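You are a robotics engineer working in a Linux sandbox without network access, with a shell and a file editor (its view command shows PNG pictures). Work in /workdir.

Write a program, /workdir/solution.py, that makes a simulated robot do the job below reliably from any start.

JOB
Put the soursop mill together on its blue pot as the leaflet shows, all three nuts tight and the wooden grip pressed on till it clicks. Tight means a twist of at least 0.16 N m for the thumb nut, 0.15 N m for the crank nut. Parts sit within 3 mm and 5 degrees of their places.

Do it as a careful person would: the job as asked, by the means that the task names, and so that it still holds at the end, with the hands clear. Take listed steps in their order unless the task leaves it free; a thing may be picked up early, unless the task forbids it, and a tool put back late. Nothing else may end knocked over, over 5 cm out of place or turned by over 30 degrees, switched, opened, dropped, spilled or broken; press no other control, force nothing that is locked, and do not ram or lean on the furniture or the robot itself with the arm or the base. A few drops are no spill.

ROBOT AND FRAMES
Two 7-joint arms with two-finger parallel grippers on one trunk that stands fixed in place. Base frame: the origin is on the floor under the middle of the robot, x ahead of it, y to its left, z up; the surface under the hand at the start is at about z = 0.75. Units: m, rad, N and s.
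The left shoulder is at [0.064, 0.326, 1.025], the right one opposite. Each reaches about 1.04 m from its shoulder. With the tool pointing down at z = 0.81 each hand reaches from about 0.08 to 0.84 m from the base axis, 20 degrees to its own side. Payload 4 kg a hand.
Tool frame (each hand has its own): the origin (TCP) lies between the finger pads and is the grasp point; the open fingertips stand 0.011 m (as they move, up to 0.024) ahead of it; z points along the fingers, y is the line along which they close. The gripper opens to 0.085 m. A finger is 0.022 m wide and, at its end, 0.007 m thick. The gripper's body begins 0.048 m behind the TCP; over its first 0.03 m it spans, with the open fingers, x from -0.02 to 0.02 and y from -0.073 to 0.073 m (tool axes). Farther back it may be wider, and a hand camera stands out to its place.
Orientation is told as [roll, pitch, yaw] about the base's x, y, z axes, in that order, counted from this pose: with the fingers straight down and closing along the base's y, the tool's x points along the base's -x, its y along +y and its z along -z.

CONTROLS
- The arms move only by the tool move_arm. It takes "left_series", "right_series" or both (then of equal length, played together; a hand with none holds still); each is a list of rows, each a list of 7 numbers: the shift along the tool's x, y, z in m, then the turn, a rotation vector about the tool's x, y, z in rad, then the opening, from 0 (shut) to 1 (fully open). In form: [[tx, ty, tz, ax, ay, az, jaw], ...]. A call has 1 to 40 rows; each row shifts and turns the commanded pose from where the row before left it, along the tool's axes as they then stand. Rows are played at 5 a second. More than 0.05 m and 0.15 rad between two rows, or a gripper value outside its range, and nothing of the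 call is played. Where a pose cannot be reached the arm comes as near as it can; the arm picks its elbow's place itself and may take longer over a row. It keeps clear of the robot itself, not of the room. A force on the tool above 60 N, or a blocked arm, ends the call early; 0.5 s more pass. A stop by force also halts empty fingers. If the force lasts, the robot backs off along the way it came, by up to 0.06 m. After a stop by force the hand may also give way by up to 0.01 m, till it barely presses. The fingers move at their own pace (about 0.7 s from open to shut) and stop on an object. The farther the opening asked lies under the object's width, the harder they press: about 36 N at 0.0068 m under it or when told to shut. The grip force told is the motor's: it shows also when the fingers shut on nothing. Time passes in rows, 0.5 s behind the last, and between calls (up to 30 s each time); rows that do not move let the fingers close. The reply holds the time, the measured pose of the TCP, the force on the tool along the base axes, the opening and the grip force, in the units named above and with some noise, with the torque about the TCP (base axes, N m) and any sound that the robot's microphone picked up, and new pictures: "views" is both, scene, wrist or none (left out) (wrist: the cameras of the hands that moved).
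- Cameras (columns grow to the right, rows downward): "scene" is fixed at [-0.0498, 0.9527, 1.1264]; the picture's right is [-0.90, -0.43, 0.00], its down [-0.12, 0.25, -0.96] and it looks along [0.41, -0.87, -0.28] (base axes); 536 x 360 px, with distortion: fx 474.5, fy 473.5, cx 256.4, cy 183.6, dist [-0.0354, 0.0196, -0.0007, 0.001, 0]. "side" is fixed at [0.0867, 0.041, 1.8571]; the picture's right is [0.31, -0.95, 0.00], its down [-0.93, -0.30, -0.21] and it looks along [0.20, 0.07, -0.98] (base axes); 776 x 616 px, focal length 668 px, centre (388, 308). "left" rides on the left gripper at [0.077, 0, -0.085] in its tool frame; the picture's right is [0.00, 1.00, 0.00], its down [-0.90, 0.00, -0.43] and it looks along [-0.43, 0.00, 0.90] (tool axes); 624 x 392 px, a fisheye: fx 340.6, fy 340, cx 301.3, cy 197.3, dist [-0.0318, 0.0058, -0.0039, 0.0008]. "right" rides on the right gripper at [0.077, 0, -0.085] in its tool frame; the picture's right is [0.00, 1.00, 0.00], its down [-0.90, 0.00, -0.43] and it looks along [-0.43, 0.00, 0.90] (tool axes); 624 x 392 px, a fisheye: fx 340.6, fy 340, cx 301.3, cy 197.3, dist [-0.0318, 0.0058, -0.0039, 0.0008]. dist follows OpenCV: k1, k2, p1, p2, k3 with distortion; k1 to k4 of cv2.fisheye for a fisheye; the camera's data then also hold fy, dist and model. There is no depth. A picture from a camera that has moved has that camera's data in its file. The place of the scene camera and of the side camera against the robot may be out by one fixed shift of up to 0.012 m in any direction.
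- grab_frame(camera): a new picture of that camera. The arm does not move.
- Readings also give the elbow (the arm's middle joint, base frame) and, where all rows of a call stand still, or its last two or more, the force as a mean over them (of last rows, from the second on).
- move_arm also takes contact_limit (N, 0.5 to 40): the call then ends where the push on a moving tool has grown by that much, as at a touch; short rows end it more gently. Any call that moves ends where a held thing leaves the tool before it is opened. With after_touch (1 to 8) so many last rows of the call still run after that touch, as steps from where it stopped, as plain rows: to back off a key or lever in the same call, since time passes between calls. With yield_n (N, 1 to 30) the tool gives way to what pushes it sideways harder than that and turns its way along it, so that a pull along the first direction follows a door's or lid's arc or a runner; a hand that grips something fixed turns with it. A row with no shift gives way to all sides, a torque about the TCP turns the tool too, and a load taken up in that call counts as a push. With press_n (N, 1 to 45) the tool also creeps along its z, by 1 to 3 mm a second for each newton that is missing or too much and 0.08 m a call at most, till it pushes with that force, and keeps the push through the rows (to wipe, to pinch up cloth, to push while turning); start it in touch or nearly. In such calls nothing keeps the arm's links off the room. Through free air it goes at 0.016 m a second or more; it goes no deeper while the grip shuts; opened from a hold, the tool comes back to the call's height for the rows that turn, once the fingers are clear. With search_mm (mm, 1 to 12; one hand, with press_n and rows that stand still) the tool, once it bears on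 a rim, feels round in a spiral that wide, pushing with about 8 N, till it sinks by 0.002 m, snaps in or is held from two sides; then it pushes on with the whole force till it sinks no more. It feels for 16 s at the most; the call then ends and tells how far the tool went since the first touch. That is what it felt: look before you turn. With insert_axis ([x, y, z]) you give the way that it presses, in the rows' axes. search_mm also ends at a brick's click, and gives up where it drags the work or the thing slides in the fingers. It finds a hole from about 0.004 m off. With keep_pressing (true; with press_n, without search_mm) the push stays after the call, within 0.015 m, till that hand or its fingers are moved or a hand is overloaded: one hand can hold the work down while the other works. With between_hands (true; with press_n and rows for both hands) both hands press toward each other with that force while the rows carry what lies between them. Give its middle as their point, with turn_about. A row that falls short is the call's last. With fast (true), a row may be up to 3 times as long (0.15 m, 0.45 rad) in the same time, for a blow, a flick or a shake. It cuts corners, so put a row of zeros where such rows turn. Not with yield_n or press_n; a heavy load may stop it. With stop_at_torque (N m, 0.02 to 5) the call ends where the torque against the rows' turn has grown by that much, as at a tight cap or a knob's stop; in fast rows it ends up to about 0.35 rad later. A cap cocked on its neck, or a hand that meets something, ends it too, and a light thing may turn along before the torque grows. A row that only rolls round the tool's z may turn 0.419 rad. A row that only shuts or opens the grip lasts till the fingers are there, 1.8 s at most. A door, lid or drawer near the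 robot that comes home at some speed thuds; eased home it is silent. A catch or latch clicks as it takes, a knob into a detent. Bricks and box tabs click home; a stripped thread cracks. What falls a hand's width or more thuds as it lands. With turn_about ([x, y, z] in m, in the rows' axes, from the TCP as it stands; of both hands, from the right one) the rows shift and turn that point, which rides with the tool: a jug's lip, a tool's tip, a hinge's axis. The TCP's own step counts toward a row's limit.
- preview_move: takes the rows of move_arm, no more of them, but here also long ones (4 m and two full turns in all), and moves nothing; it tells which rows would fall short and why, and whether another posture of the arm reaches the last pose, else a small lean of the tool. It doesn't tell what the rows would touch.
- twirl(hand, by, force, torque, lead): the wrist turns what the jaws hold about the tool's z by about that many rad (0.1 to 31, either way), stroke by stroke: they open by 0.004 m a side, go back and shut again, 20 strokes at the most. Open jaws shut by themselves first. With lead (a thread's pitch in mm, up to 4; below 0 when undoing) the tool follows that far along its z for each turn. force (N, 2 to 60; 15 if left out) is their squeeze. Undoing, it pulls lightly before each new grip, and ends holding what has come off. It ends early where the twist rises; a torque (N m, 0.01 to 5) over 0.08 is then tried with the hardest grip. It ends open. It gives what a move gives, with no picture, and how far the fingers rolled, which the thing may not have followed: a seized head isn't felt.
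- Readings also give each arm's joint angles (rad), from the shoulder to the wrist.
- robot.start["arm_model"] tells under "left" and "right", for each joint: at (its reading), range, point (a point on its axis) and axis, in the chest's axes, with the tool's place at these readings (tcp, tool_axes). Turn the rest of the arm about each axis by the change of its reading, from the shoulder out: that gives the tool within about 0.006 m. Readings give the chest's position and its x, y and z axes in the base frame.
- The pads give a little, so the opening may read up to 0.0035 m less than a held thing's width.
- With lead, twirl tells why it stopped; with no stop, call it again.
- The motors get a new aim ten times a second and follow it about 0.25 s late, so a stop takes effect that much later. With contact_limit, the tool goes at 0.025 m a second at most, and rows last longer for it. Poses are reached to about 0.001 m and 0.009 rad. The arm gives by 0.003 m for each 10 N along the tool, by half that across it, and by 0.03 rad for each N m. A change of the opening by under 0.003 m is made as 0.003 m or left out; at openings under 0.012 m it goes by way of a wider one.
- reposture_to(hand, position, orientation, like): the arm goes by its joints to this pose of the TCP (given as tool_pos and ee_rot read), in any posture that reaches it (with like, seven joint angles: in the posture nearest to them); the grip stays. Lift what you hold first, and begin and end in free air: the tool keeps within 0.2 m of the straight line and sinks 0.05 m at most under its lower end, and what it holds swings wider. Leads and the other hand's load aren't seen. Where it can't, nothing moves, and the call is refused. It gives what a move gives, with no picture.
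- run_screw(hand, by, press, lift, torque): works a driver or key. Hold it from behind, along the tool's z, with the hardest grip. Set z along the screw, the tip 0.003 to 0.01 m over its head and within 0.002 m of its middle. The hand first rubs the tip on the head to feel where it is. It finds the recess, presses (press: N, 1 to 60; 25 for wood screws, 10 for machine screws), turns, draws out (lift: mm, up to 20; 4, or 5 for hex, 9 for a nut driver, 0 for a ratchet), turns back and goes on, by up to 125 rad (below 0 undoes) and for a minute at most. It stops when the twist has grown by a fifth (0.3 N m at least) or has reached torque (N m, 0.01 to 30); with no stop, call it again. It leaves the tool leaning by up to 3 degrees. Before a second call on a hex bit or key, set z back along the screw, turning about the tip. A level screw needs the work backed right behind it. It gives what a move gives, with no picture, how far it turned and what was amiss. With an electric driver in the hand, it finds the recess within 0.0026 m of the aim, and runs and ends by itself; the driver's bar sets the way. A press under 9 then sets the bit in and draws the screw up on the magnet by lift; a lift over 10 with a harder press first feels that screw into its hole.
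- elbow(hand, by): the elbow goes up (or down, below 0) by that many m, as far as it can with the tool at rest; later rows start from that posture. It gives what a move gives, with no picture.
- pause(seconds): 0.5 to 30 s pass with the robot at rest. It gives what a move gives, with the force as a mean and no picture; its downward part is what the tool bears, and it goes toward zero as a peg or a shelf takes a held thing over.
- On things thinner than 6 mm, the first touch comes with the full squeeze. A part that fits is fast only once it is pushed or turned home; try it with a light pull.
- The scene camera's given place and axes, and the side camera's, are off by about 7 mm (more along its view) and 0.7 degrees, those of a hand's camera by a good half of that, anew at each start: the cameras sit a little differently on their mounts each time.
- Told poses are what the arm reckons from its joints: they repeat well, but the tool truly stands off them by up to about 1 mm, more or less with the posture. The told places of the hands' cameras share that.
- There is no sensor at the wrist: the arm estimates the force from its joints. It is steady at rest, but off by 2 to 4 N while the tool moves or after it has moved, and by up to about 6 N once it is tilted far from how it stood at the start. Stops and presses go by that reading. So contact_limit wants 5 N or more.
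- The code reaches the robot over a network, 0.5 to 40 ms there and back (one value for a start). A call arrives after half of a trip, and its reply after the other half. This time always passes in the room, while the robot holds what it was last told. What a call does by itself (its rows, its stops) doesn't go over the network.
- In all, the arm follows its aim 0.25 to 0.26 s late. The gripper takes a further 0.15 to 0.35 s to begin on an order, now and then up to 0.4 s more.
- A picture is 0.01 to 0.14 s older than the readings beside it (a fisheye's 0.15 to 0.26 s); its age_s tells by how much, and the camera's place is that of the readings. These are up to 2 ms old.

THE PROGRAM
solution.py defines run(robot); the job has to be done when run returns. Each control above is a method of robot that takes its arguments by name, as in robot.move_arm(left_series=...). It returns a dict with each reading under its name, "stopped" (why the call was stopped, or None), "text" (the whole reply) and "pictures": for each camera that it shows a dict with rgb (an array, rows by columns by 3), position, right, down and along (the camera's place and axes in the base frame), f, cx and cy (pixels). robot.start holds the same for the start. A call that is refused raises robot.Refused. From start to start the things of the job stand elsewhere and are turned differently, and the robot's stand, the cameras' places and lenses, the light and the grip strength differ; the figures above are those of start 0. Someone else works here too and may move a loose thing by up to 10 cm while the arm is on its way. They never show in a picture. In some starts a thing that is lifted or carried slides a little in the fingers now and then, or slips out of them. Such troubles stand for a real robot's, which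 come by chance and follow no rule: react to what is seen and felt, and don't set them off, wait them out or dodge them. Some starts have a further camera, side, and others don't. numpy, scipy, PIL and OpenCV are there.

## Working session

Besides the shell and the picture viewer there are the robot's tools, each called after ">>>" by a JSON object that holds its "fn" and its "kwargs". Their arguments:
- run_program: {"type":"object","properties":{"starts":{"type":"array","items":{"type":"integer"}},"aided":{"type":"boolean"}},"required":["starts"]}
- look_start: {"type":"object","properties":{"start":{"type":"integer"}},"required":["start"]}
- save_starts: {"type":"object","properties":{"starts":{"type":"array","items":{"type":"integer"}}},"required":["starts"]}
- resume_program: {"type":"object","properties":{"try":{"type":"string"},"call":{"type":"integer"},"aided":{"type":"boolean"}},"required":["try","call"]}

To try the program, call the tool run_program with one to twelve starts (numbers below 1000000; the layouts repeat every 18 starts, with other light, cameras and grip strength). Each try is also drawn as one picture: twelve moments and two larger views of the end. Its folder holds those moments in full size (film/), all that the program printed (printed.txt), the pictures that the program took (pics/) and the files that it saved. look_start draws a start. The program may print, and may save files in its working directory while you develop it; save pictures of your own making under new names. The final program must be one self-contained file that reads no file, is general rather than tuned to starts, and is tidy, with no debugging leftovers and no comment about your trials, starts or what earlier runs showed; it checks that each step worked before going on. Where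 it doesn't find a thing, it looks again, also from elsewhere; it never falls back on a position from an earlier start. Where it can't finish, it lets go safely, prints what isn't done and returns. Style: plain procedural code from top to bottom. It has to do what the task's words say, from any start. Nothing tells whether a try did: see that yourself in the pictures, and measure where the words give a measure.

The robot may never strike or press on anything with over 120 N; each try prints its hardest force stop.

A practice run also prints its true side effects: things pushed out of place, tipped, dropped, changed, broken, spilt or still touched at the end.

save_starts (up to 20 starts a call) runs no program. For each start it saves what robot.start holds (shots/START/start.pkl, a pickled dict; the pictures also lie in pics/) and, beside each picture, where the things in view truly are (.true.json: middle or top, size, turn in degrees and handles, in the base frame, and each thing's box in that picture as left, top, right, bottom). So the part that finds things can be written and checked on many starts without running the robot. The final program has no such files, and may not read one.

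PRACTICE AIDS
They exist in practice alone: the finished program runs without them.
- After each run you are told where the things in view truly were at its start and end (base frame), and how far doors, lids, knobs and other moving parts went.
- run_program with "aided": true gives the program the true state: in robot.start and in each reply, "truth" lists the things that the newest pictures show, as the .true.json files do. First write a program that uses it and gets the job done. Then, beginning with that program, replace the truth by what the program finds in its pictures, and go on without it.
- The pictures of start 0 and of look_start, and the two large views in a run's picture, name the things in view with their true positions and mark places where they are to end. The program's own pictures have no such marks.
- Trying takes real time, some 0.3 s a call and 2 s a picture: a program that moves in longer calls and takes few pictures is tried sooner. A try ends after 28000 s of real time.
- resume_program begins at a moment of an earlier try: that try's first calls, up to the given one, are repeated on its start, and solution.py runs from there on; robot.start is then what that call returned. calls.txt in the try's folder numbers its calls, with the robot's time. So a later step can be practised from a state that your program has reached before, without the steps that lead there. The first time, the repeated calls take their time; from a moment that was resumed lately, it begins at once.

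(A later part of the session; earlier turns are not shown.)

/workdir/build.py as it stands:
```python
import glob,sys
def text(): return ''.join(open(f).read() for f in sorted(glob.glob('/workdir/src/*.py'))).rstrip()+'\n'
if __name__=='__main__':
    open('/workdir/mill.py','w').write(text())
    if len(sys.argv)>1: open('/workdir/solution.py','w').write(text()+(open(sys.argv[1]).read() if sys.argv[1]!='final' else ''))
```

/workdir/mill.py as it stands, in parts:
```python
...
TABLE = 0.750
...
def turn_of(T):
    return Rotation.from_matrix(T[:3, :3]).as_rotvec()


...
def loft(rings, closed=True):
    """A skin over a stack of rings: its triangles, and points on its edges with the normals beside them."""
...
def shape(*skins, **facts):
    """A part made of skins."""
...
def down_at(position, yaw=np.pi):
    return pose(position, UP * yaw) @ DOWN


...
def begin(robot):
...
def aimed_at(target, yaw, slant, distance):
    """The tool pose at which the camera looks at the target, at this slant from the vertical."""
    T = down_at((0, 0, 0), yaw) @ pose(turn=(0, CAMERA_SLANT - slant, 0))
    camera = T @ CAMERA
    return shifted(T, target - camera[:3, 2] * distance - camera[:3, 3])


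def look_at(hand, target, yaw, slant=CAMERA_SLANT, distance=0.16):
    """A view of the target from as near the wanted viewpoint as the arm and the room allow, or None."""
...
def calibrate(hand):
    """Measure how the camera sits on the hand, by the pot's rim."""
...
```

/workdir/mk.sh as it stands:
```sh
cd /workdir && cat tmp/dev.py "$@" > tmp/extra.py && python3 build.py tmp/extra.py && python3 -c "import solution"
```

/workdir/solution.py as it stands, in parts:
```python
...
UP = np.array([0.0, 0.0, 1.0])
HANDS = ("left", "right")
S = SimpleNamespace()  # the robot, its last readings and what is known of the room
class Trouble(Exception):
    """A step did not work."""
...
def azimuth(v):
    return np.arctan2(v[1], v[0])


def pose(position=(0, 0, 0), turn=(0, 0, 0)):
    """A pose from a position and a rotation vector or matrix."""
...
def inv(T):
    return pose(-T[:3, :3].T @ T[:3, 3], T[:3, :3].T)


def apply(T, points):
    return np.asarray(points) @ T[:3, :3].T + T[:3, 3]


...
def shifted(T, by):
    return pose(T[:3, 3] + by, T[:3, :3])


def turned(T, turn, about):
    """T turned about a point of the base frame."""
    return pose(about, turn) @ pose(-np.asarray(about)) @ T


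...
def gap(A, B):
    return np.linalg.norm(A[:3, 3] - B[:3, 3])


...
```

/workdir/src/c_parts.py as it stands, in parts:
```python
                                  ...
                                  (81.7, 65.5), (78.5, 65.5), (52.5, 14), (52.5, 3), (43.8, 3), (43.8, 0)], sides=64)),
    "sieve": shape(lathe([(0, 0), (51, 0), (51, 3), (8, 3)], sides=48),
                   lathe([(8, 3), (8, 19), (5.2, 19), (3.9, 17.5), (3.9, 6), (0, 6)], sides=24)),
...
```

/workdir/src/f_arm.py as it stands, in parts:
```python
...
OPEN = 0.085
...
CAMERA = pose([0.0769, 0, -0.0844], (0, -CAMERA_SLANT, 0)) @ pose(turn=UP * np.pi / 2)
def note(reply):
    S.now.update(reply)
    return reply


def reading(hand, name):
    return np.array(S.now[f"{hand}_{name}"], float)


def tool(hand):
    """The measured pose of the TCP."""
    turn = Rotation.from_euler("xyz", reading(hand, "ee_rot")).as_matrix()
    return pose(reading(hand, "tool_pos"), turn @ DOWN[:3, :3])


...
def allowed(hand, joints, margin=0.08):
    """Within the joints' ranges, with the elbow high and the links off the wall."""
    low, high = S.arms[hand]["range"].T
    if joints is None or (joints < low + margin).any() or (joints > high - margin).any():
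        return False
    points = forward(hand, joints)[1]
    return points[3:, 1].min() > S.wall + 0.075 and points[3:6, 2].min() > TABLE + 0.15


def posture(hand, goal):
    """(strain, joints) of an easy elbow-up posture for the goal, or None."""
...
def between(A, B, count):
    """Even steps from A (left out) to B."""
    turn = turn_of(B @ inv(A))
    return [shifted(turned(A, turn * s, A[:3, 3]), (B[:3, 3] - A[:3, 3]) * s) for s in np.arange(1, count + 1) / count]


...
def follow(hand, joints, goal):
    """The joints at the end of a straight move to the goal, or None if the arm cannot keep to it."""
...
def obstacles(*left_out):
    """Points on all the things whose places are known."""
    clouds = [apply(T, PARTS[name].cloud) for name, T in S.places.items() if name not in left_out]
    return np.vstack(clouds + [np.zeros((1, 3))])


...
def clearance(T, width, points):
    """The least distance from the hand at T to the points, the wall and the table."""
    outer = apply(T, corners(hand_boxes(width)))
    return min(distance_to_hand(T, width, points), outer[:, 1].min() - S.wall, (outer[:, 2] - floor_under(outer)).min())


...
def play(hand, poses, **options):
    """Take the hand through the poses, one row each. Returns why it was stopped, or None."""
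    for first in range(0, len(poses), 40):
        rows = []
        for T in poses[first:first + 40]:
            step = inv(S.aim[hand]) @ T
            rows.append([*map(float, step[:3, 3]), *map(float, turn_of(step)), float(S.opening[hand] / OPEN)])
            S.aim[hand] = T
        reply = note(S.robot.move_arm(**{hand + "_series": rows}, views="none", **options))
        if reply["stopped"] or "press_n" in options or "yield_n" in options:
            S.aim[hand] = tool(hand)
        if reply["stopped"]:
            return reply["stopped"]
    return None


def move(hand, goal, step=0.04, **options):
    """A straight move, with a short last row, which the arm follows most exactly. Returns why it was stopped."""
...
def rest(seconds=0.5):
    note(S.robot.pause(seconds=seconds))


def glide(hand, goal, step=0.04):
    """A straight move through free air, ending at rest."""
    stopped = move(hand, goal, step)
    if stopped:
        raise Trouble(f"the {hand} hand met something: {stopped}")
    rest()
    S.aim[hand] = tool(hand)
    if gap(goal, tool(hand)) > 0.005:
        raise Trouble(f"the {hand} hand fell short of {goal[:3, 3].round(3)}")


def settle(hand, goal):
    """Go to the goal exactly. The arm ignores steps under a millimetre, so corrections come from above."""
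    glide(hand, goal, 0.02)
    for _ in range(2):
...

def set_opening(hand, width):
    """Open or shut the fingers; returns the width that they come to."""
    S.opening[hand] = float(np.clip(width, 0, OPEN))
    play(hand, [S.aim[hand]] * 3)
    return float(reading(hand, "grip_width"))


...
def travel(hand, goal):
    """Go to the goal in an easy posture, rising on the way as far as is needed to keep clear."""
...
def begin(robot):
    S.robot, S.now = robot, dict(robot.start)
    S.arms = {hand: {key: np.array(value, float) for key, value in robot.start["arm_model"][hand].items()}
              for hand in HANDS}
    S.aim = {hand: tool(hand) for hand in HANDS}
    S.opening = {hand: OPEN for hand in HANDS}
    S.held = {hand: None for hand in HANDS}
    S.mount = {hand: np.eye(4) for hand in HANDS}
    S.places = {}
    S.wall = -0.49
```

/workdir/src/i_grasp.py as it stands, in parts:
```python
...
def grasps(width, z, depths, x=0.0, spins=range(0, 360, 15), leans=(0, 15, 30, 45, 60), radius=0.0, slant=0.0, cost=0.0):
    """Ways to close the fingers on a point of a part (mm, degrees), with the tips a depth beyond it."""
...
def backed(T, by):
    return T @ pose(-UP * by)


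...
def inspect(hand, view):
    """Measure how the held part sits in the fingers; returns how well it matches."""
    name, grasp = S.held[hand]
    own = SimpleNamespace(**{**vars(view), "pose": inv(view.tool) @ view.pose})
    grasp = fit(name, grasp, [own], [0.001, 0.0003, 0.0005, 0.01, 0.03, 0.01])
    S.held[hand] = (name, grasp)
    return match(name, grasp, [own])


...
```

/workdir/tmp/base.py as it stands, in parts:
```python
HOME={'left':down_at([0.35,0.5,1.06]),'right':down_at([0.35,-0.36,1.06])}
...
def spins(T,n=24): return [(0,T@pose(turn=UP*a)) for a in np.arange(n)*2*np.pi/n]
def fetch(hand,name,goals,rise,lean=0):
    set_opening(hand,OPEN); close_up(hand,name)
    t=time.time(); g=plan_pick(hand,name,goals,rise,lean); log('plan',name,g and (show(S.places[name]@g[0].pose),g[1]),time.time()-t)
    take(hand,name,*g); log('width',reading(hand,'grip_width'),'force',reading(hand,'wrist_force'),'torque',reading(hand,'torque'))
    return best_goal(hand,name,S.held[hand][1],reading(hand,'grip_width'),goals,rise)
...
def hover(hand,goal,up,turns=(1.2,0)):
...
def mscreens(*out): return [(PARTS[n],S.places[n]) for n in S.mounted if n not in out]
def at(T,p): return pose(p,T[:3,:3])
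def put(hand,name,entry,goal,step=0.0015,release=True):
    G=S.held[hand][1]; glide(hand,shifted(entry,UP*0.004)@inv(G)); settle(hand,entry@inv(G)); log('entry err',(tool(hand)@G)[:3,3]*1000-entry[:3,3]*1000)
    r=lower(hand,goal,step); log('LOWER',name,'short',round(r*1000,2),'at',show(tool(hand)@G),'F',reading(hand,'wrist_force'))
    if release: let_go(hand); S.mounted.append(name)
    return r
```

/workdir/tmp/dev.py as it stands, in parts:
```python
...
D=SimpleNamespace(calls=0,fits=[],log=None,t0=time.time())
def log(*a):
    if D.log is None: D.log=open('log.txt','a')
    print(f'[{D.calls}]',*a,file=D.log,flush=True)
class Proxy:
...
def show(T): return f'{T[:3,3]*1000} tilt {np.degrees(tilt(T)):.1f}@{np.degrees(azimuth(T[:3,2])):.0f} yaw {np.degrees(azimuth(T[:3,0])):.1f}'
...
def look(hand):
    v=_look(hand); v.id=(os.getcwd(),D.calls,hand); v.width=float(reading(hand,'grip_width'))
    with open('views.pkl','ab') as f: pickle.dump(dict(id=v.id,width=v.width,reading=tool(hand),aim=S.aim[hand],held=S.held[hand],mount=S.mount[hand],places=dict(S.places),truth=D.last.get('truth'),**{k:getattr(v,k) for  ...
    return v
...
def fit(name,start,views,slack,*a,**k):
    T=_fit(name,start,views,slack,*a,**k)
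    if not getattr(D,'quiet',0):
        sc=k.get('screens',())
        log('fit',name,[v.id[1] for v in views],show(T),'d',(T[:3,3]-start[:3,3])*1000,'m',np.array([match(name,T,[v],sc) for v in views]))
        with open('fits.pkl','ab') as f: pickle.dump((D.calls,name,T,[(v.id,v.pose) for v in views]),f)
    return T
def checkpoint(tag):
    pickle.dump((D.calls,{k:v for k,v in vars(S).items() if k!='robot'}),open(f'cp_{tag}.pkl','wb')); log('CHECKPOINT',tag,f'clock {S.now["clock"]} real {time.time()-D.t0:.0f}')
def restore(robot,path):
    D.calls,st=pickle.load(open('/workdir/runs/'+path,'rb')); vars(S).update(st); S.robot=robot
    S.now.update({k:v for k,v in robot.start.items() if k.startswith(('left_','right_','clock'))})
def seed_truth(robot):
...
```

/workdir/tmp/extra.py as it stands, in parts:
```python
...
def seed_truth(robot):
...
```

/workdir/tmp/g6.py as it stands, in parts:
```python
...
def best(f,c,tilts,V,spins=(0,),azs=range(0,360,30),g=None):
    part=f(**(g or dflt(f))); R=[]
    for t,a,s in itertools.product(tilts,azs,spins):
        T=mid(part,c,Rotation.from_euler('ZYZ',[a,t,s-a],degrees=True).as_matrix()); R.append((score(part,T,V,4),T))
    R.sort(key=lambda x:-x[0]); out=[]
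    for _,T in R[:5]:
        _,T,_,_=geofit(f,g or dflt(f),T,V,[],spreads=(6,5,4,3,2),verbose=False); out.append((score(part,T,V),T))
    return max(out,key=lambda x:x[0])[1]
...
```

```bash
cd /workdir
python3 - <<'E'
s=open('/workdir/src/f_arm.py').read()
a=s.index('def glide'); b=s.index('def set_opening')
s=s[:a]+'''def glide(hand, goal, step=0.04):
    """A straight move through free air, ending at rest. The readings refine the aim, which is not told."""
    stopped = move(hand, goal, step)
    if stopped:
        raise Trouble(f"the {hand} hand met something: {stopped}")
    rest()
    S.samples[hand] = min(S.samples[hand] + 1, 4)
    S.aim[hand] = between(goal, tool(hand), S.samples[hand])[0]
    if gap(goal, tool(hand)) > 0.005:
        S.aim[hand] = tool(hand)
        raise Trouble(f"the {hand} hand fell short of {goal[:3, 3].round(3)}")


'''+s[b:]
s=s.replace('''def tool(hand):''','''def lose_aim(hand):
    """After a call that moves the hand by its own lights, its pose has to stand in for its aim."""
    S.aim[hand], S.samples[hand] = tool(hand), 0


def tool(hand):''')
s=s.replace('''"yield_n" in options:
            S.aim[hand] = tool(hand)''','''"yield_n" in options:
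            lose_aim(hand)''').replace('''        return False
    S.aim[hand] = tool(hand)''','''        return False
    lose_aim(hand)''').replace('''    S.opening = {hand: OPEN''','''    S.samples = {hand: 0 for hand in HANDS}
    S.opening = {hand: OPEN''')
open('/workdir/src/f_arm.py','w').write(s)
s=open('/workdir/src/i_grasp.py').read()
s=s.replace("    S.held[hand] = (name, grasp)\n    return match","    return match")
open('/workdir/src/i_grasp.py','w').write(s)
s=open('/workdir/tmp/base.py').read()
s=s.replace("glide(hand,shifted(entry,UP*0.004)@inv(G)); settle(hand,entry@inv(G));","glide(hand,entry@inv(G));")
open('/workdir/tmp/base.py','w').write(s)
s=open('/workdir/tmp/dev.py').read()
s=s.replace("S.robot=robot\n","S.robot=robot; S.samples={h:0 for h in HANDS}; D.t0=time.time()\n")
open('/workdir/tmp/dev.py','w').write(s)
E
cat > tmp/x2.py <<'E'
def tw(h,**k):
    t=time.time(); c=S.now['clock']; r=note(S.robot.twirl(hand=h,**k)); lose_aim(h); S.opening[h]=float(reading(h,'grip_width'))
    log('TWIRL',k,show(tool(h)),'w',reading(h,'grip_width')*1000,'F',reading(h,'wrist_force'),'T',reading(h,'torque'),'q',reading(h,'joint angles'),'robot s',round(r['clock']-c),'real',round(time.time()-t))
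    return r
def tr(h):
    v=look(h); log([(t['name'],t['centre'],t['yaw'],t['tilt']) for t in D.last['truth'] if t['name'] in('mill hopper','crank nut','crank arm','red paddle rotor','wooden crank grip') and t['centre'][2]>0.78]); return v
def run(robot):
    robot=Proxy(robot); restore(robot,'010_start13/cp_nut1.pkl'); h='left'
    n,G=S.held[h]; S.held[h]=None; S.places[n]=pose([.447,.214,.872]); S.mounted.append(n)
    glide(h,shifted(S.aim[h],UP*0.06)); travel(h,HOME[h]); h='right'
    for n in S.mounted+['pot']: S.places[n]=turned(S.places[n],UP*np.radians(-2),[.447,.214,0])
    R=S.places['rotor']
    goal=fetch(h,'crank',[(0,pose(apply(R,UP*.0797),UP*azimuth(R[:3,0])))],0.05)
    V=hover(h,goal,0.05,(1.5,0)); R=S.places['rotor']=fit('rotor',R,V,[.002,.002,.0005,.015,.015,.1],screens=mscreens('rotor'))
    goal=pose(apply(R,UP*.0797),UP*azimuth(R[:3,0]))
    put(h,'crank',at(goal,apply(R,UP*0.104)),goal)
    V=[tr(h)]; C=S.places['crank']=fit('crank',S.places['crank'],V,[.001,.001,.001,.02,.02,.05])
    checkpoint('crank')
    name='crank nut'; seat=pose(apply(C,UP*0.012))
    goal=fetch(h,name,spins(seat),0.035)
    V=hover(h,goal,0.035); C=S.places['crank']=fit('crank',C,V,[.001,.001,.001,.02,.02,.05])
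    R=S.places['rotor']=fit('shaft',R,V,[.001,.001,.0005,.015,.015,.01],screens=mscreens('rotor'),about=(0,0,.015))
    log(apply(C,UP*.012)*1000,apply(R,UP*.0917)*1000)
    goal=at(goal,apply(R,UP*.0917)); put(h,name,shifted(goal,UP*0.013),goal,0.001,False); checkpoint('cnut_on')
    tw(h,by=0.6,lead=1.0); V=[tr(h)]; C=S.places['crank']=fit('crank',C,V,[.0003,.0003,.0003,.005,.005,.5],(10,10,8,6,4,3,2,1),about=(0,0,0))
    o='left'; set_opening(o,0.03); best=None
    for g in grasps(8,24,[4],x=55.5,leans=[65]):
        T=C@g.pose; out=-(T[:2,2]@C[:2,0])/np.linalg.norm(T[:2,2])
        if out<0.7 or T[2,0]>0: continue
        p=posture(o,backed(T,0.06)); log('block',show(T),round(out,2),p,clearance(T,0.03,obstacles('crank')))
        if p and follow(o,p[1],T) is not None and (best is None or p[0]-3*out<best[0]): best=(p[0]-3*out,T)
    T=best[1]; travel(o,backed(T,0.09)); v=look(o); glide(o,backed(T,0.02)); log(move(o,T,0.004,contact_limit=8)); log('w',set_opening(o,0)); rest(); v=look(o); checkpoint('blocked')
    for k in range(5):
        r=tw(h,by=31,lead=1.0); log('other',reading(o,'wrist_force'),show(tool(o))); tr(h)
        if r['stopped']: break
    checkpoint('cnut_down')
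    r=tw(h,by=0.5,lead=1.0,torque=0.3); tr(h); checkpoint('cnut_tight')
E
sh mk.sh tmp/base.py tmp/x2.py
```

```text
(no output)
```

>>> {"fn": "resume_program", "kwargs": {"try": "runs/010_start13", "call": 421, "aided": true}}

```text
start 13: the program ran to its end; ended at 1192 s after 87 calls; force stops 0; side effects: mill crank is still touched; picture: runs/012_start13/film.png
truly, at the start (base frame, m): enamel catch pot middle [0.405, 0.134, 0.785], turned -16.0 degrees; mill hopper middle [0.531, 0.505, 0.799], turned 175.0 degrees; sieve disc middle [0.353, 0.37, 0.768], turned -87.0 degrees; red paddle rotor middle [0.489, -0.228, 0.809], turned 5.0 degrees; coil spring middle [0.465, -0.356, 0.761], turned 50.0 degrees; brass bush middle [0.532, -0.101, 0.763], turned -175.0 degrees; bridge bar middle [0.321, -0.191, 0.771], turned -87.0 degrees; crank arm middle [0.572, -0.046, 0.773], turned 63.0 degrees; thumb nut middle [0.299, 0.456, 0.766], turned 77.0 degrees; thumb nut middle [0.376, 0.529, 0.766], turned -162.0 degrees; crank nut middle [0.557, -0.148, 0.767], turned -178.0 degrees; wooden crank grip middle [0.371, -0.177, 0.771], turned -66.0 degrees; soursop mill parts board middle [0.431, -0.185, 0.764], turned -87.0 degrees; soursop mill parts board middle [0.446, 0.434, 0.754], turned -87.0 degrees; soursop mill leaflet middle [0.72, 0.091, 0.883], turned -90.0 degrees
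truly, at the end (base frame, m): enamel catch pot middle [0.398, 0.138, 0.785], turned -18.0 degrees; mill hopper middle [0.397, 0.138, 0.841], turned -120.0 degrees; sieve disc middle [0.396, 0.138, 0.814], turned -89.0 degrees; red paddle rotor middle [0.396, 0.139, 0.861], turned 47.0 degrees; coil spring middle [0.397, 0.139, 0.845], turned 39.0 degrees; brass bush middle [0.397, 0.139, 0.861], turned 171.0 degrees; bridge bar middle [0.397, 0.139, 0.869], turned 60.0 degrees; crank arm middle [0.411, 0.164, 0.904], turned 58.0 degrees; thumb nut middle [0.441, 0.217, 0.88], turned 58.0 degrees; thumb nut middle [0.376, 0.529, 0.766], turned -162.0 degrees; crank nut middle [0.396, 0.14, 0.911], turned -62.0 degrees; wooden crank grip middle [0.376, -0.174, 0.771], turned 12.0 degrees; soursop mill parts board middle [0.446, 0.434, 0.754], turned -87.0 degrees; soursop mill leaflet middle [0.72, 0.091, 0.883], turned -90.0 degrees; soursop mill parts board middle [0.431, -0.185, 0.764], turned -87.0 degrees
```

```bash
cd /workdir && cat runs/012_start13/log.txt | cut -c1-330
```

```text
[432] fit crank [429, 432] [559.41 -71.07 757.9 ] tilt 0.0@-95 yaw 62.9 d [ 0.26  0.14 -0.1 ] m [0.64 0.59]
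[432] plan crank ('[563.97 -62.17 784.24] tilt 180.0@85 yaw 62.9', 0.0396) 0.03047919273376465
[436] fit crank [436] [559.33 -70.61 757.84] tilt 0.0@57 yaw 62.8 d [-0.08  0.46 -0.07] m [0.57]
[444] fit crank [444] [-9.95 -0.12 26.57] tilt 179.7@40 yaw 0.3 d [ 0.18 -0.12  0.28] m [0.44]
[444] width 0.0207 force [ 1.9 -0.4 -1.3] torque [-0.04  0.   -0.04]
[447] fit crank [447] [-9.79 -0.24 26.45] tilt 179.5@76 yaw 0.0 d [ 0.35 -0.24  0.16] m [0.52]
[450] fit crank [450] [-9.91 -0.06 26.45] tilt 179.8@17 yaw 0.3 d [ 0.22 -0.06  0.16] m [0.49]
[450] fit rotor [447, 450] [403.94 135.91 810.1 ] tilt 0.2@-126 yaw 60.4 d [0.25 0.68 0.09] m [0.4  0.48]
[452] entry err [-0.62 -0.58  0.12]
[453] LOWER crank short 0.08 at [403.81 135.9  889.88] tilt 0.3@-120 yaw 60.4 F [1.6 0.9 5.8]
[458] [('mill hopper', [0.403, 0.136, 0.841], -119.0, 0), ('red paddle rotor', [0.405, 0.137, 0.861], 60.0, 1), ('crank arm', [0.419, 0.163, 0.902], 60.0, 7)]
[458] fit crank [458] [404.64 137.54 889.42] tilt 0.6@-111 yaw 60.5 d [ 0.82  1.65 -0.45] m [0.58]
[458] CHECKPOINT crank clock 856.3 real 55
[465] fit crank nut [462, 465] [ 556.44 -147.47  757.95] tilt 0.0@-9 yaw -177.7 d [-0.56  0.53 -0.11] m [0.62 0.59]
[465] plan crank nut ('[ 556.44 -147.47  786.38] tilt 180.0@171 yaw 2.3', 0.0465) 0.03287649154663086
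[469] fit crank nut [469] [ 556.33 -147.51  757.98] tilt 0.0@-67 yaw -177.7 d [-0.11 -0.04  0.03] m [0.57]
[477] fit crank nut [477] [ 1.08 -0.05 28.33] tilt 179.3@158 yaw 180.0 d [ 0.22 -0.05  0.21] m [0.72]
[477] width 0.0284 force [-0.1 -1.2  1. ] torque [ 0.2  -0.17 -0.1 ]
[480] fit crank nut [480] [ 1.05 -0.06 28.29] tilt 179.6@147 yaw 180.0 d [ 0.19 -0.06  0.17] m [0.62]
[483] fit crank nut [483] [ 1.06 -0.04 28.2 ] tilt 179.6@146 yaw 180.0 d [ 0.2  -0.04  0.08] m [0.51]
[483] fit crank [480, 483] [404.4  137.8  888.23] tilt 1.3@59 yaw 59.4 d [-0.24  0.25 -1.19] m [0.57 0.55]
[483] fit shaft [480, 483] [404.05 136.25 810.12] tilt 0.5@46 yaw 60.4 d [0.11 0.34 0.02] m [0.2  0.28]
[483] [404.54 138.04 900.22] [404.57 136.78 901.82]
[485] entry err [-0.09 -0.16 -0.24]
[486] move_arm {'contact_limit': 6} | stopped in row 12 (right hand): the force on the tool changed by as much as was asked; the commanded pose now  | 
[486] LOWER crank nut short 6.06 at [404.68 136.56 907.88] tilt 0.1@154 yaw -179.8 F [-0.3 -1.   0.9]
[486] CHECKPOINT cnut_on clock 899.9 real 102
[487] twirl {'hand': 'right', 'by': 0.6, 'lead': 1.0} |  | fingers rolled: 0.593 / strokes: 1
[487] TWIRL {'by': 0.6, 'lead': 1.0} [403.9 136.9 936. ] tilt 179.7@-155 yaw -34.3 w 42.8 F [-0.2 -0.9  0.1] T [-0.03  0.01  0.13] q [ 1.09  0.74  0.33  1.15 -0.23  1.29 -1.38] robot s 6 real 12
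[488] [('mill hopper', [0.403, 0.136, 0.841], -119.0, 0), ('red paddle rotor', [0.405, 0.137, 0.861], 26.0, 0), ('crank arm', [0.431, 0.15, 0.903], 26.0, 6), ('crank nut', [0.405, 0.137, 0.917], 146.0, 0)]
[488] fit crank [488] [404.41 137.93 888.3 ] tilt 1.3@57 yaw 56.8 d [0.01 0.13 0.07] m [0.1]
[489] block [453.88 188.86 919.62] tilt 114.1@-168 yaw 9.7 0.71 None 0.012070020478901124
[489] block [452.24 193.56 919.55] tilt 113.9@-153 yaw 25.3 0.87 None 0.014440768112620416
[489] block [449.43 197.67 919.51] tilt 113.7@-138 yaw 41.0 0.97 (np.float64(0.6637870139724533), array([-0.34,  1.15, -0.5 ,  0.98, -0.33,  1.95, -0.81])) 0.016512941255376622
[489] block [445.66 200.92 919.49] tilt 113.7@-123 yaw 56.8 1.0 (np.float64(0.3429275976941064), array([-0.27,  0.97,  0.  ,  1.28, -0.69,  1.86, -0.57])) 0.017253947312902723
[489] block [441.17 203.08 919.51] tilt 113.7@-108 yaw 72.5 0.97 (np.float64(0.38909716059920063), array([-0.38,  0.85,  0.  ,  1.57, -0.78,  1.66, -0.54])) 0.017278285972540337
[489] block [436.28 204.01 919.55] tilt 113.9@-94 yaw 88.2 0.87 (np.float64(0.4483413203427993), array([-0.49,  0.74,  0.  ,  1.85, -0.9 ,  1.48, -0.48])) 0.017105964327700222
[489] block [431.32 203.64 919.62] tilt 114.1@-79 yaw 103.8 0.71 (np.float64(0.5277741701058141), array([-0.59,  0.64,  0.  ,  2.13, -1.06,  1.32, -0.38])) 0.01536963021209804
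[495] None
[496] w 0.0
[498] CHECKPOINT blocked clock 917.9 real 126
[499] twirl {'hand': 'right', 'by': 31, 'lead': 1.0} |  | fingers rolled: 14.137 / strokes: 6
[499] TWIRL {'by': 31, 'lead': 1.0} [403.  135.9 933.8] tilt 179.7@145 yaw -125.1 w 43.5 F [0.4 0.1 0.3] T [-0.12  0.08  0.07] q [ 1.19  0.76  0.53  1.17 -0.37  1.31 -2.87] robot s 62 real 151
[499] other [ 0.2 -1.1  2.8] [445.6 201.1 920. ] tilt 113.8@-123 yaw 57.7
[500] [('mill hopper', [0.403, 0.135, 0.841], -119.0, 0), ('red paddle rotor', [0.404, 0.135, 0.861], 66.0, 0), ('crank arm', [0.415, 0.162, 0.903], 66.0, 7), ('crank nut', [0.404, 0.136, 0.916], 58.0, 0)]
[501] twirl {'hand': 'right', 'by': 31, 'lead': 1.0} |  | fingers rolled: 15.708 / strokes: 6
[501] TWIRL {'by': 31, 'lead': 1.0} [401.8 134.8 930.9] tilt 179.8@100 yaw -125.2 w 43.5 F [ 0.7 -0.2  0.5] T [-0.22  0.    0.2 ] q [ 1.19  0.75  0.51  1.19 -0.36  1.29 -2.88] robot s 73 real 180
[501] other [-0.5 -2.6  0.5] [445.6 201.  920. ] tilt 113.8@-123 yaw 57.7
[502] [('mill hopper', [0.403, 0.135, 0.841], -119.0, 0), ('red paddle rotor', [0.402, 0.135, 0.861], 65.0, 0), ('crank arm', [0.414, 0.162, 0.903], 64.0, 8), ('crank nut', [0.402, 0.135, 0.913], -113.0, 0)]
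[503] twirl {'hand': 'right', 'by': 31, 'lead': 1.0} |  | fingers rolled: 12.566 / strokes: 5
[503] TWIRL {'by': 31, 'lead': 1.0} [402.9 135.7 929.2] tilt 179.8@89 yaw -125.1 w 44.900000000000006 F [-0.2  0.1  1.3] T [-0.22 -0.04 -0.03] q [ 1.18  0.76  0.51  1.19 -0.36  1.28 -2.88] robot s 60 real 151
[503] other [1.3 0.1 2.1] [445.8 201.1 919.9] tilt 113.8@-123 yaw 57.6
[504] [('mill hopper', [0.403, 0.135, 0.841], -119.0, 0), ('red paddle rotor', [0.402, 0.135, 0.861], 61.0, 2), ('crank arm', [0.414, 0.162, 0.904], 67.0, 3), ('crank nut', [0.403, 0.136, 0.911], -107.0, 2)]
[505] twirl {'hand': 'right', 'by': 31, 'lead': 1.0} | it turns too hard, or the strokes slip, at about 0.54 N m | fingers rolled: 5.079 / strokes: 7 / stopped: it turns too hard, or the strokes slip, at about 0.54 N m
[505] TWIRL {'by': 31, 'lead': 1.0} [399.6 139.3 928. ] tilt 178.9@-1 yaw 74.6 w 44.900000000000006 F [-0.2 -0.5 -0.9] T [-0.23 -0.05  0.07] q [ 0.8   0.75 -0.31  1.17  0.24  1.24  0.2 ] robot s 67 real 226
[505] other [1.9 0.1 3.3] [446.  201.3 920.1] tilt 113.8@-123 yaw 57.7
[506] [('mill hopper', [0.398, 0.138, 0.841], -119.0, 0), ('red paddle rotor', [0.397, 0.138, 0.861], 48.0, 2), ('crank arm', [0.412, 0.163, 0.904], 60.0, 2), ('crank nut', [0.397, 0.139, 0.911], -61.0, 2)]
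[506] CHECKPOINT cnut_down clock 1179.0 real 839
[507] twirl {'hand': 'right', 'by': 0.5, 'lead': 1.0, 'torque': 0.3} | the twist at the wrist rose to the torque asked for | fingers rolled: 0.14 / strokes: 2 / stopped: the twist at the wrist rose to the torque asked for
[507] TWIRL {'by': 0.5, 'lead': 1.0, 'torque': 0.3} [396.8 140.3 927.6] tilt 179.2@-16 yaw 61.5 w 44.4 F [ 1.2 -0.3  0. ] T [-0.17  0.18 -0.03] q [ 0.83  0.74 -0.25  1.17  0.2   1.24 -0.01] robot s 13 real 52
[508] [('mill hopper', [0.397, 0.138, 0.841], -120.0, 0), ('red paddle rotor', [0.396, 0.139, 0.861], 47.0, 2), ('crank arm', [0.411, 0.164, 0.904], 58.0, 2), ('crank nut', [0.396, 0.14, 0.911], -62.0, 2)]
[508] CHECKPOINT cnut_tight clock 1191.7 real 892
```

```bash
cd /workdir
python3 - <<'E'
s=open('/workdir/src/c_parts.py').read()
s=s.replace('''    "sieve": shape(''','''    "leaflet": shape(loft([[(x, y, z) for y in np.linspace(210, -210, 15)]
                           for x, z in np.linspace((-96, 0), (90, 265), 12)], closed=False)),
    "sieve": shape(''')
open('/workdir/src/c_parts.py','w').write(s)
E
cat > tmp/x3.py <<'E'
HOME={'left':down_at([0.35,0.5,1.06]),'right':down_at([0.35,-0.36,1.06])}
def run(robot):
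    robot=Proxy(robot); begin(robot); seed_truth(robot)
    T=robot.start['truth']; pickle.dump(T,open('truth0.pkl','wb'))
    for t in T:
        if 'leaflet' in t['name']: S.places['leaflet']=pose([*t['centre'][:2],TABLE],UP*np.radians(t['yaw']+90))
    for h in HANDS: travel(h,HOME[h])
    for h,sg in (('right',-1),('left',1)):
        for x,y in ((0.36,0.36),(0.58,0.36),(0.58,0.18),(0.56,0.0),(0.36,0.12)):
            try: travel(h,aimed_at(np.array([x,0.05+sg*y,TABLE]),np.pi,0.15,0.39)); look(h); log('survey',h)
            except Trouble as e: log('TROUBLE',e)
        log('cal',h,calibrate(h),show(S.places['pot']),S.mount[h][:3,3]*1000,turn_of(S.mount[h])*1000)
        for t in T:
            if t['name'] in('enamel catch pot',) or 'soursop' in t['name']: continue
            if (t['name'] in('mill hopper','sieve disc','thumb nut'))!=(h=='left'): continue
            c=np.array(t['centre']); r=np.linalg.norm(t['size'])/2
            for y in (125,235):
                try: v=look_at(h,c,np.radians(y),distance=0.15+0.8*r); log('close',t['name'],v is not None)
                except Trouble as e: log('TROUBLE',e)
        travel(h,HOME[h])
    checkpoint('end')
E
sh mk.sh tmp/x3.py
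```

```text
(no output)
```

>>> {"fn": "run_program", "kwargs": {"starts": [18,19,23], "aided": true}}

```text
start 18: the program ran to its end; ended at 267 s after 140 calls; force stops 0; side effects: none; picture: runs/013_start18/film.png
truly, at the start (base frame, m): enamel catch pot middle [0.478, 0.113, 0.785], turned 172.0 degrees; mill hopper middle [0.494, 0.443, 0.799], turned -99.0 degrees; sieve disc middle [0.292, 0.277, 0.768], turned 52.0 degrees; red paddle rotor middle [0.551, -0.276, 0.808], turned -111.0 degrees; coil spring middle [0.558, -0.181, 0.769], turned 8.0 degrees; brass bush middle [0.425, -0.328, 0.763], turned -13.0 degrees; bridge bar middle [0.306, -0.209, 0.771], turned -90.0 degrees; crank arm middle [0.422, -0.274, 0.773], turned 82.0 degrees; thumb nut middle [0.463, 0.287, 0.766], turned -164.0 degrees; thumb nut middle [0.358, 0.509, 0.766], turned 67.0 degrees; crank nut middle [0.318, -0.064, 0.762], turned -164.0 degrees; wooden crank grip middle [0.524, -0.142, 0.771], turned -150.0 degrees; soursop mill parts board middle [0.428, 0.374, 0.754], turned -96.0 degrees; soursop mill parts board middle [0.416, -0.21, 0.764], turned -90.0 degrees; soursop mill leaflet middle [0.742, 0.043, 0.883], turned -84.0 degrees
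truly, at the end (base frame, m): enamel catch pot middle [0.478, 0.113, 0.785], turned 172.0 degrees; mill hopper middle [0.494, 0.443, 0.799], turned -99.0 degrees; sieve disc middle [0.292, 0.277, 0.768], turned 52.0 degrees; red paddle rotor middle [0.551, -0.276, 0.808], turned -111.0 degrees; coil spring middle [0.558, -0.181, 0.769], turned 8.0 degrees; brass bush middle [0.425, -0.328, 0.763], turned -13.0 degrees; bridge bar middle [0.306, -0.209, 0.771], turned -90.0 degrees; crank arm middle [0.422, -0.274, 0.773], turned 82.0 degrees; thumb nut middle [0.463, 0.287, 0.766], turned -164.0 degrees; thumb nut middle [0.33, 0.455, 0.766], turned 69.0 degrees; crank nut middle [0.318, -0.064, 0.762], turned -164.0 degrees; wooden crank grip middle [0.524, -0.142, 0.771], turned -150.0 degrees; soursop mill parts board middle [0.428, 0.374, 0.754], turned -96.0 degrees; soursop mill parts board middle [0.416, -0.21, 0.764], turned -90.0 degrees

start 19: the program ran to its end; ended at 259 s after 134 calls; force stops 0; side effects: none; picture: runs/013_start19/film.png
truly, at the start (base frame, m): enamel catch pot middle [0.512, 0.049, 0.785], turned 8.0 degrees; mill hopper middle [0.547, 0.44, 0.799], turned -109.0 degrees; sieve disc middle [0.365, 0.286, 0.768], turned -91.0 degrees; red paddle rotor middle [0.606, -0.365, 0.802], turned -133.0 degrees; coil spring middle [0.546, -0.188, 0.769], turned 45.0 degrees; brass bush middle [0.262, -0.316, 0.761], turned 104.0 degrees; bridge bar middle [0.307, -0.275, 0.771], turned -85.0 degrees; crank arm middle [0.308, -0.11, 0.76], turned -5.0 degrees; thumb nut middle [0.48, 0.258, 0.766], turned -156.0 degrees; thumb nut middle [0.299, 0.385, 0.761], turned 153.0 degrees; crank nut middle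 [0.403, -0.122, 0.764], turned 154.0 degrees; wooden crank grip middle [0.529, -0.136, 0.771], turned -119.0 degrees; soursop mill leaflet middle [0.745, 0.083, 0.883], turned -92.0 degrees; soursop mill parts board middle [0.462, 0.344, 0.754], turned -91.0 degrees; soursop mill parts board middle [0.416, -0.266, 0.764], turned -85.0 degrees
truly, at the end (base frame, m): enamel catch pot middle [0.512, 0.049, 0.785], turned 8.0 degrees; mill hopper middle [0.547, 0.44, 0.799], turned -109.0 degrees; sieve disc middle [0.365, 0.286, 0.768], turned -91.0 degrees; red paddle rotor middle [0.606, -0.365, 0.802], turned -133.0 degrees; coil spring middle [0.546, -0.188, 0.769], turned 45.0 degrees; brass bush middle [0.262, -0.316, 0.761], turned 104.0 degrees; bridge bar middle [0.307, -0.275, 0.771], turned -85.0 degrees; crank arm middle [0.308, -0.11, 0.76], turned -5.0 degrees; thumb nut middle [0.48, 0.258, 0.766], turned -156.0 degrees; thumb nut middle [0.299, 0.385, 0.761], turned 153.0 degrees; crank nut middle [0.403, -0.122, 0.764], turned 154.0 degrees; wooden crank grip middle [0.529, -0.136, 0.771], turned -119.0 degrees; soursop mill parts board middle [0.416, -0.266, 0.764], turned -85.0 degrees; soursop mill parts board middle [0.462, 0.344, 0.754], turned -91.0 degrees

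start 23: the program ran to its end; ended at 259 s after 137 calls; force stops 0; side effects: none; picture: runs/013_start23/film.png
truly, at the start (base frame, m): enamel catch pot middle [0.539, 0.137, 0.785], turned -27.0 degrees; mill hopper middle [0.563, 0.524, 0.799], turned 80.0 degrees; sieve disc middle [0.348, 0.403, 0.768], turned 23.0 degrees; red paddle rotor middle [0.61, -0.328, 0.801], turned 159.0 degrees; coil spring middle [0.594, -0.162, 0.769], turned -53.0 degrees; brass bush middle [0.552, -0.205, 0.763], turned -79.0 degrees; bridge bar middle [0.357, -0.17, 0.771], turned -88.0 degrees; crank arm middle [0.427, -0.104, 0.776], turned -8.0 degrees; thumb nut middle [0.425, 0.573, 0.766], turned 2.0 degrees; thumb nut middle [0.556, 0.346, 0.766], turned -111.0 degrees; crank nut middle [0.538, -0.019, 0.762], turned -177.0 degrees; wooden crank grip middle [0.546, -0.102, 0.771], turned -73.0 degrees; soursop mill parts board middle [0.467, -0.166, 0.764], turned -88.0 degrees; soursop mill parts board middle [0.489, 0.472, 0.754], turned -92.0 degrees; soursop mill leaflet middle [0.787, 0.113, 0.883], turned -90.0 degrees
truly, at the end (base frame, m): enamel catch pot middle [0.539, 0.137, 0.785], turned -27.0 degrees; mill hopper middle [0.563, 0.524, 0.799], turned 80.0 degrees; sieve disc middle [0.348, 0.403, 0.768], turned 23.0 degrees; red paddle rotor middle [0.61, -0.328, 0.801], turned 159.0 degrees; coil spring middle [0.594, -0.162, 0.769], turned -53.0 degrees; brass bush middle [0.552, -0.205, 0.763], turned -79.0 degrees; bridge bar middle [0.357, -0.17, 0.771], turned -88.0 degrees; crank arm middle [0.427, -0.104, 0.776], turned -8.0 degrees; thumb nut middle [0.425, 0.573, 0.766], turned 2.0 degrees; thumb nut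 middle [0.556, 0.346, 0.766], turned -111.0 degrees; crank nut middle [0.538, -0.019, 0.762], turned -177.0 degrees; wooden crank grip middle [0.546, -0.102, 0.771], turned -73.0 degrees; soursop mill parts board middle [0.489, 0.472, 0.754], turned -92.0 degrees; soursop mill parts board middle [0.467, -0.166, 0.764], turned -88.0 degrees
```

```bash
cd /workdir; grep -h -E "cal|TROUBLE|False|CHECK|stopped" runs/01[345]*/log.txt | cut -c1-200; ls -la --time-style=full-iso runs/01[345]*/truth0.pkl runs/01[345]*/cp_end.pkl; du -sh runs; df -h . | tail -1
```

```text
[34] cal right 0.6925966962122847 [477.84 113.23 750.2 ] tilt 0.0@0 yaw 172.0 [-0.35  0.93  0.96] [-9.85  2.08 -7.77]
[111] cal left 0.6727129299186204 [479.17 113.4  749.85] tilt 0.0@0 yaw 172.0 [ 0.08 -9.01  3.33] [-4.74 -1.78 -4.6 ]
[140] CHECKPOINT end clock 266.9 real 235
[34] cal right 0.6721540282681615 [510.84  48.96 749.69] tilt 0.0@0 yaw 8.0 [-0.75 -0.72 -0.71] [-6.61  1.99  8.75]
[108] cal left 0.6542120150825818 [511.43  49.09 750.52] tilt 0.0@0 yaw 8.0 [ 2.65 -0.68  9.35] [-8.9   5.71  7.04]
[134] CHECKPOINT end clock 258.9 real 228
[34] cal right 0.6772796667808145 [538.32 137.09 749.58] tilt 0.0@0 yaw -27.0 [-2.72  0.34  2.56] [-9.99 -3.86  0.16]
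[108] cal left 0.6951389125617339 [539.44 138.02 749.85] tilt 0.0@0 yaw -27.0 [ 0.51 -1.47 -1.6 ] [-7.09  0.8   1.55]
[137] CHECKPOINT end clock 259.3 real 227
-rw-r--r-- 1 agent agent 10500 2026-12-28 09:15:19.318585795 +0000 runs/013_start18/cp_end.pkl
-rw-r--r-- 1 agent agent  1968 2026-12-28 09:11:24.503244431 +0000 runs/013_start18/truth0.pkl
-rw-r--r-- 1 agent agent 10492 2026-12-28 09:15:13.050794055 +0000 runs/013_start19/cp_end.pkl
-rw-r--r-- 1 agent agent  1968 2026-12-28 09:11:25.079127030 +0000 runs/013_start19/truth0.pkl
-rw-r--r-- 1 agent agent 10502 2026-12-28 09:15:11.512412288 +0000 runs/013_start23/cp_end.pkl
-rw-r--r-- 1 agent agent  1968 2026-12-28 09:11:24.589658590 +0000 runs/013_start23/truth0.pkl
481M	runs
/dev/vda        252G  2.0G   80G   3% /
```

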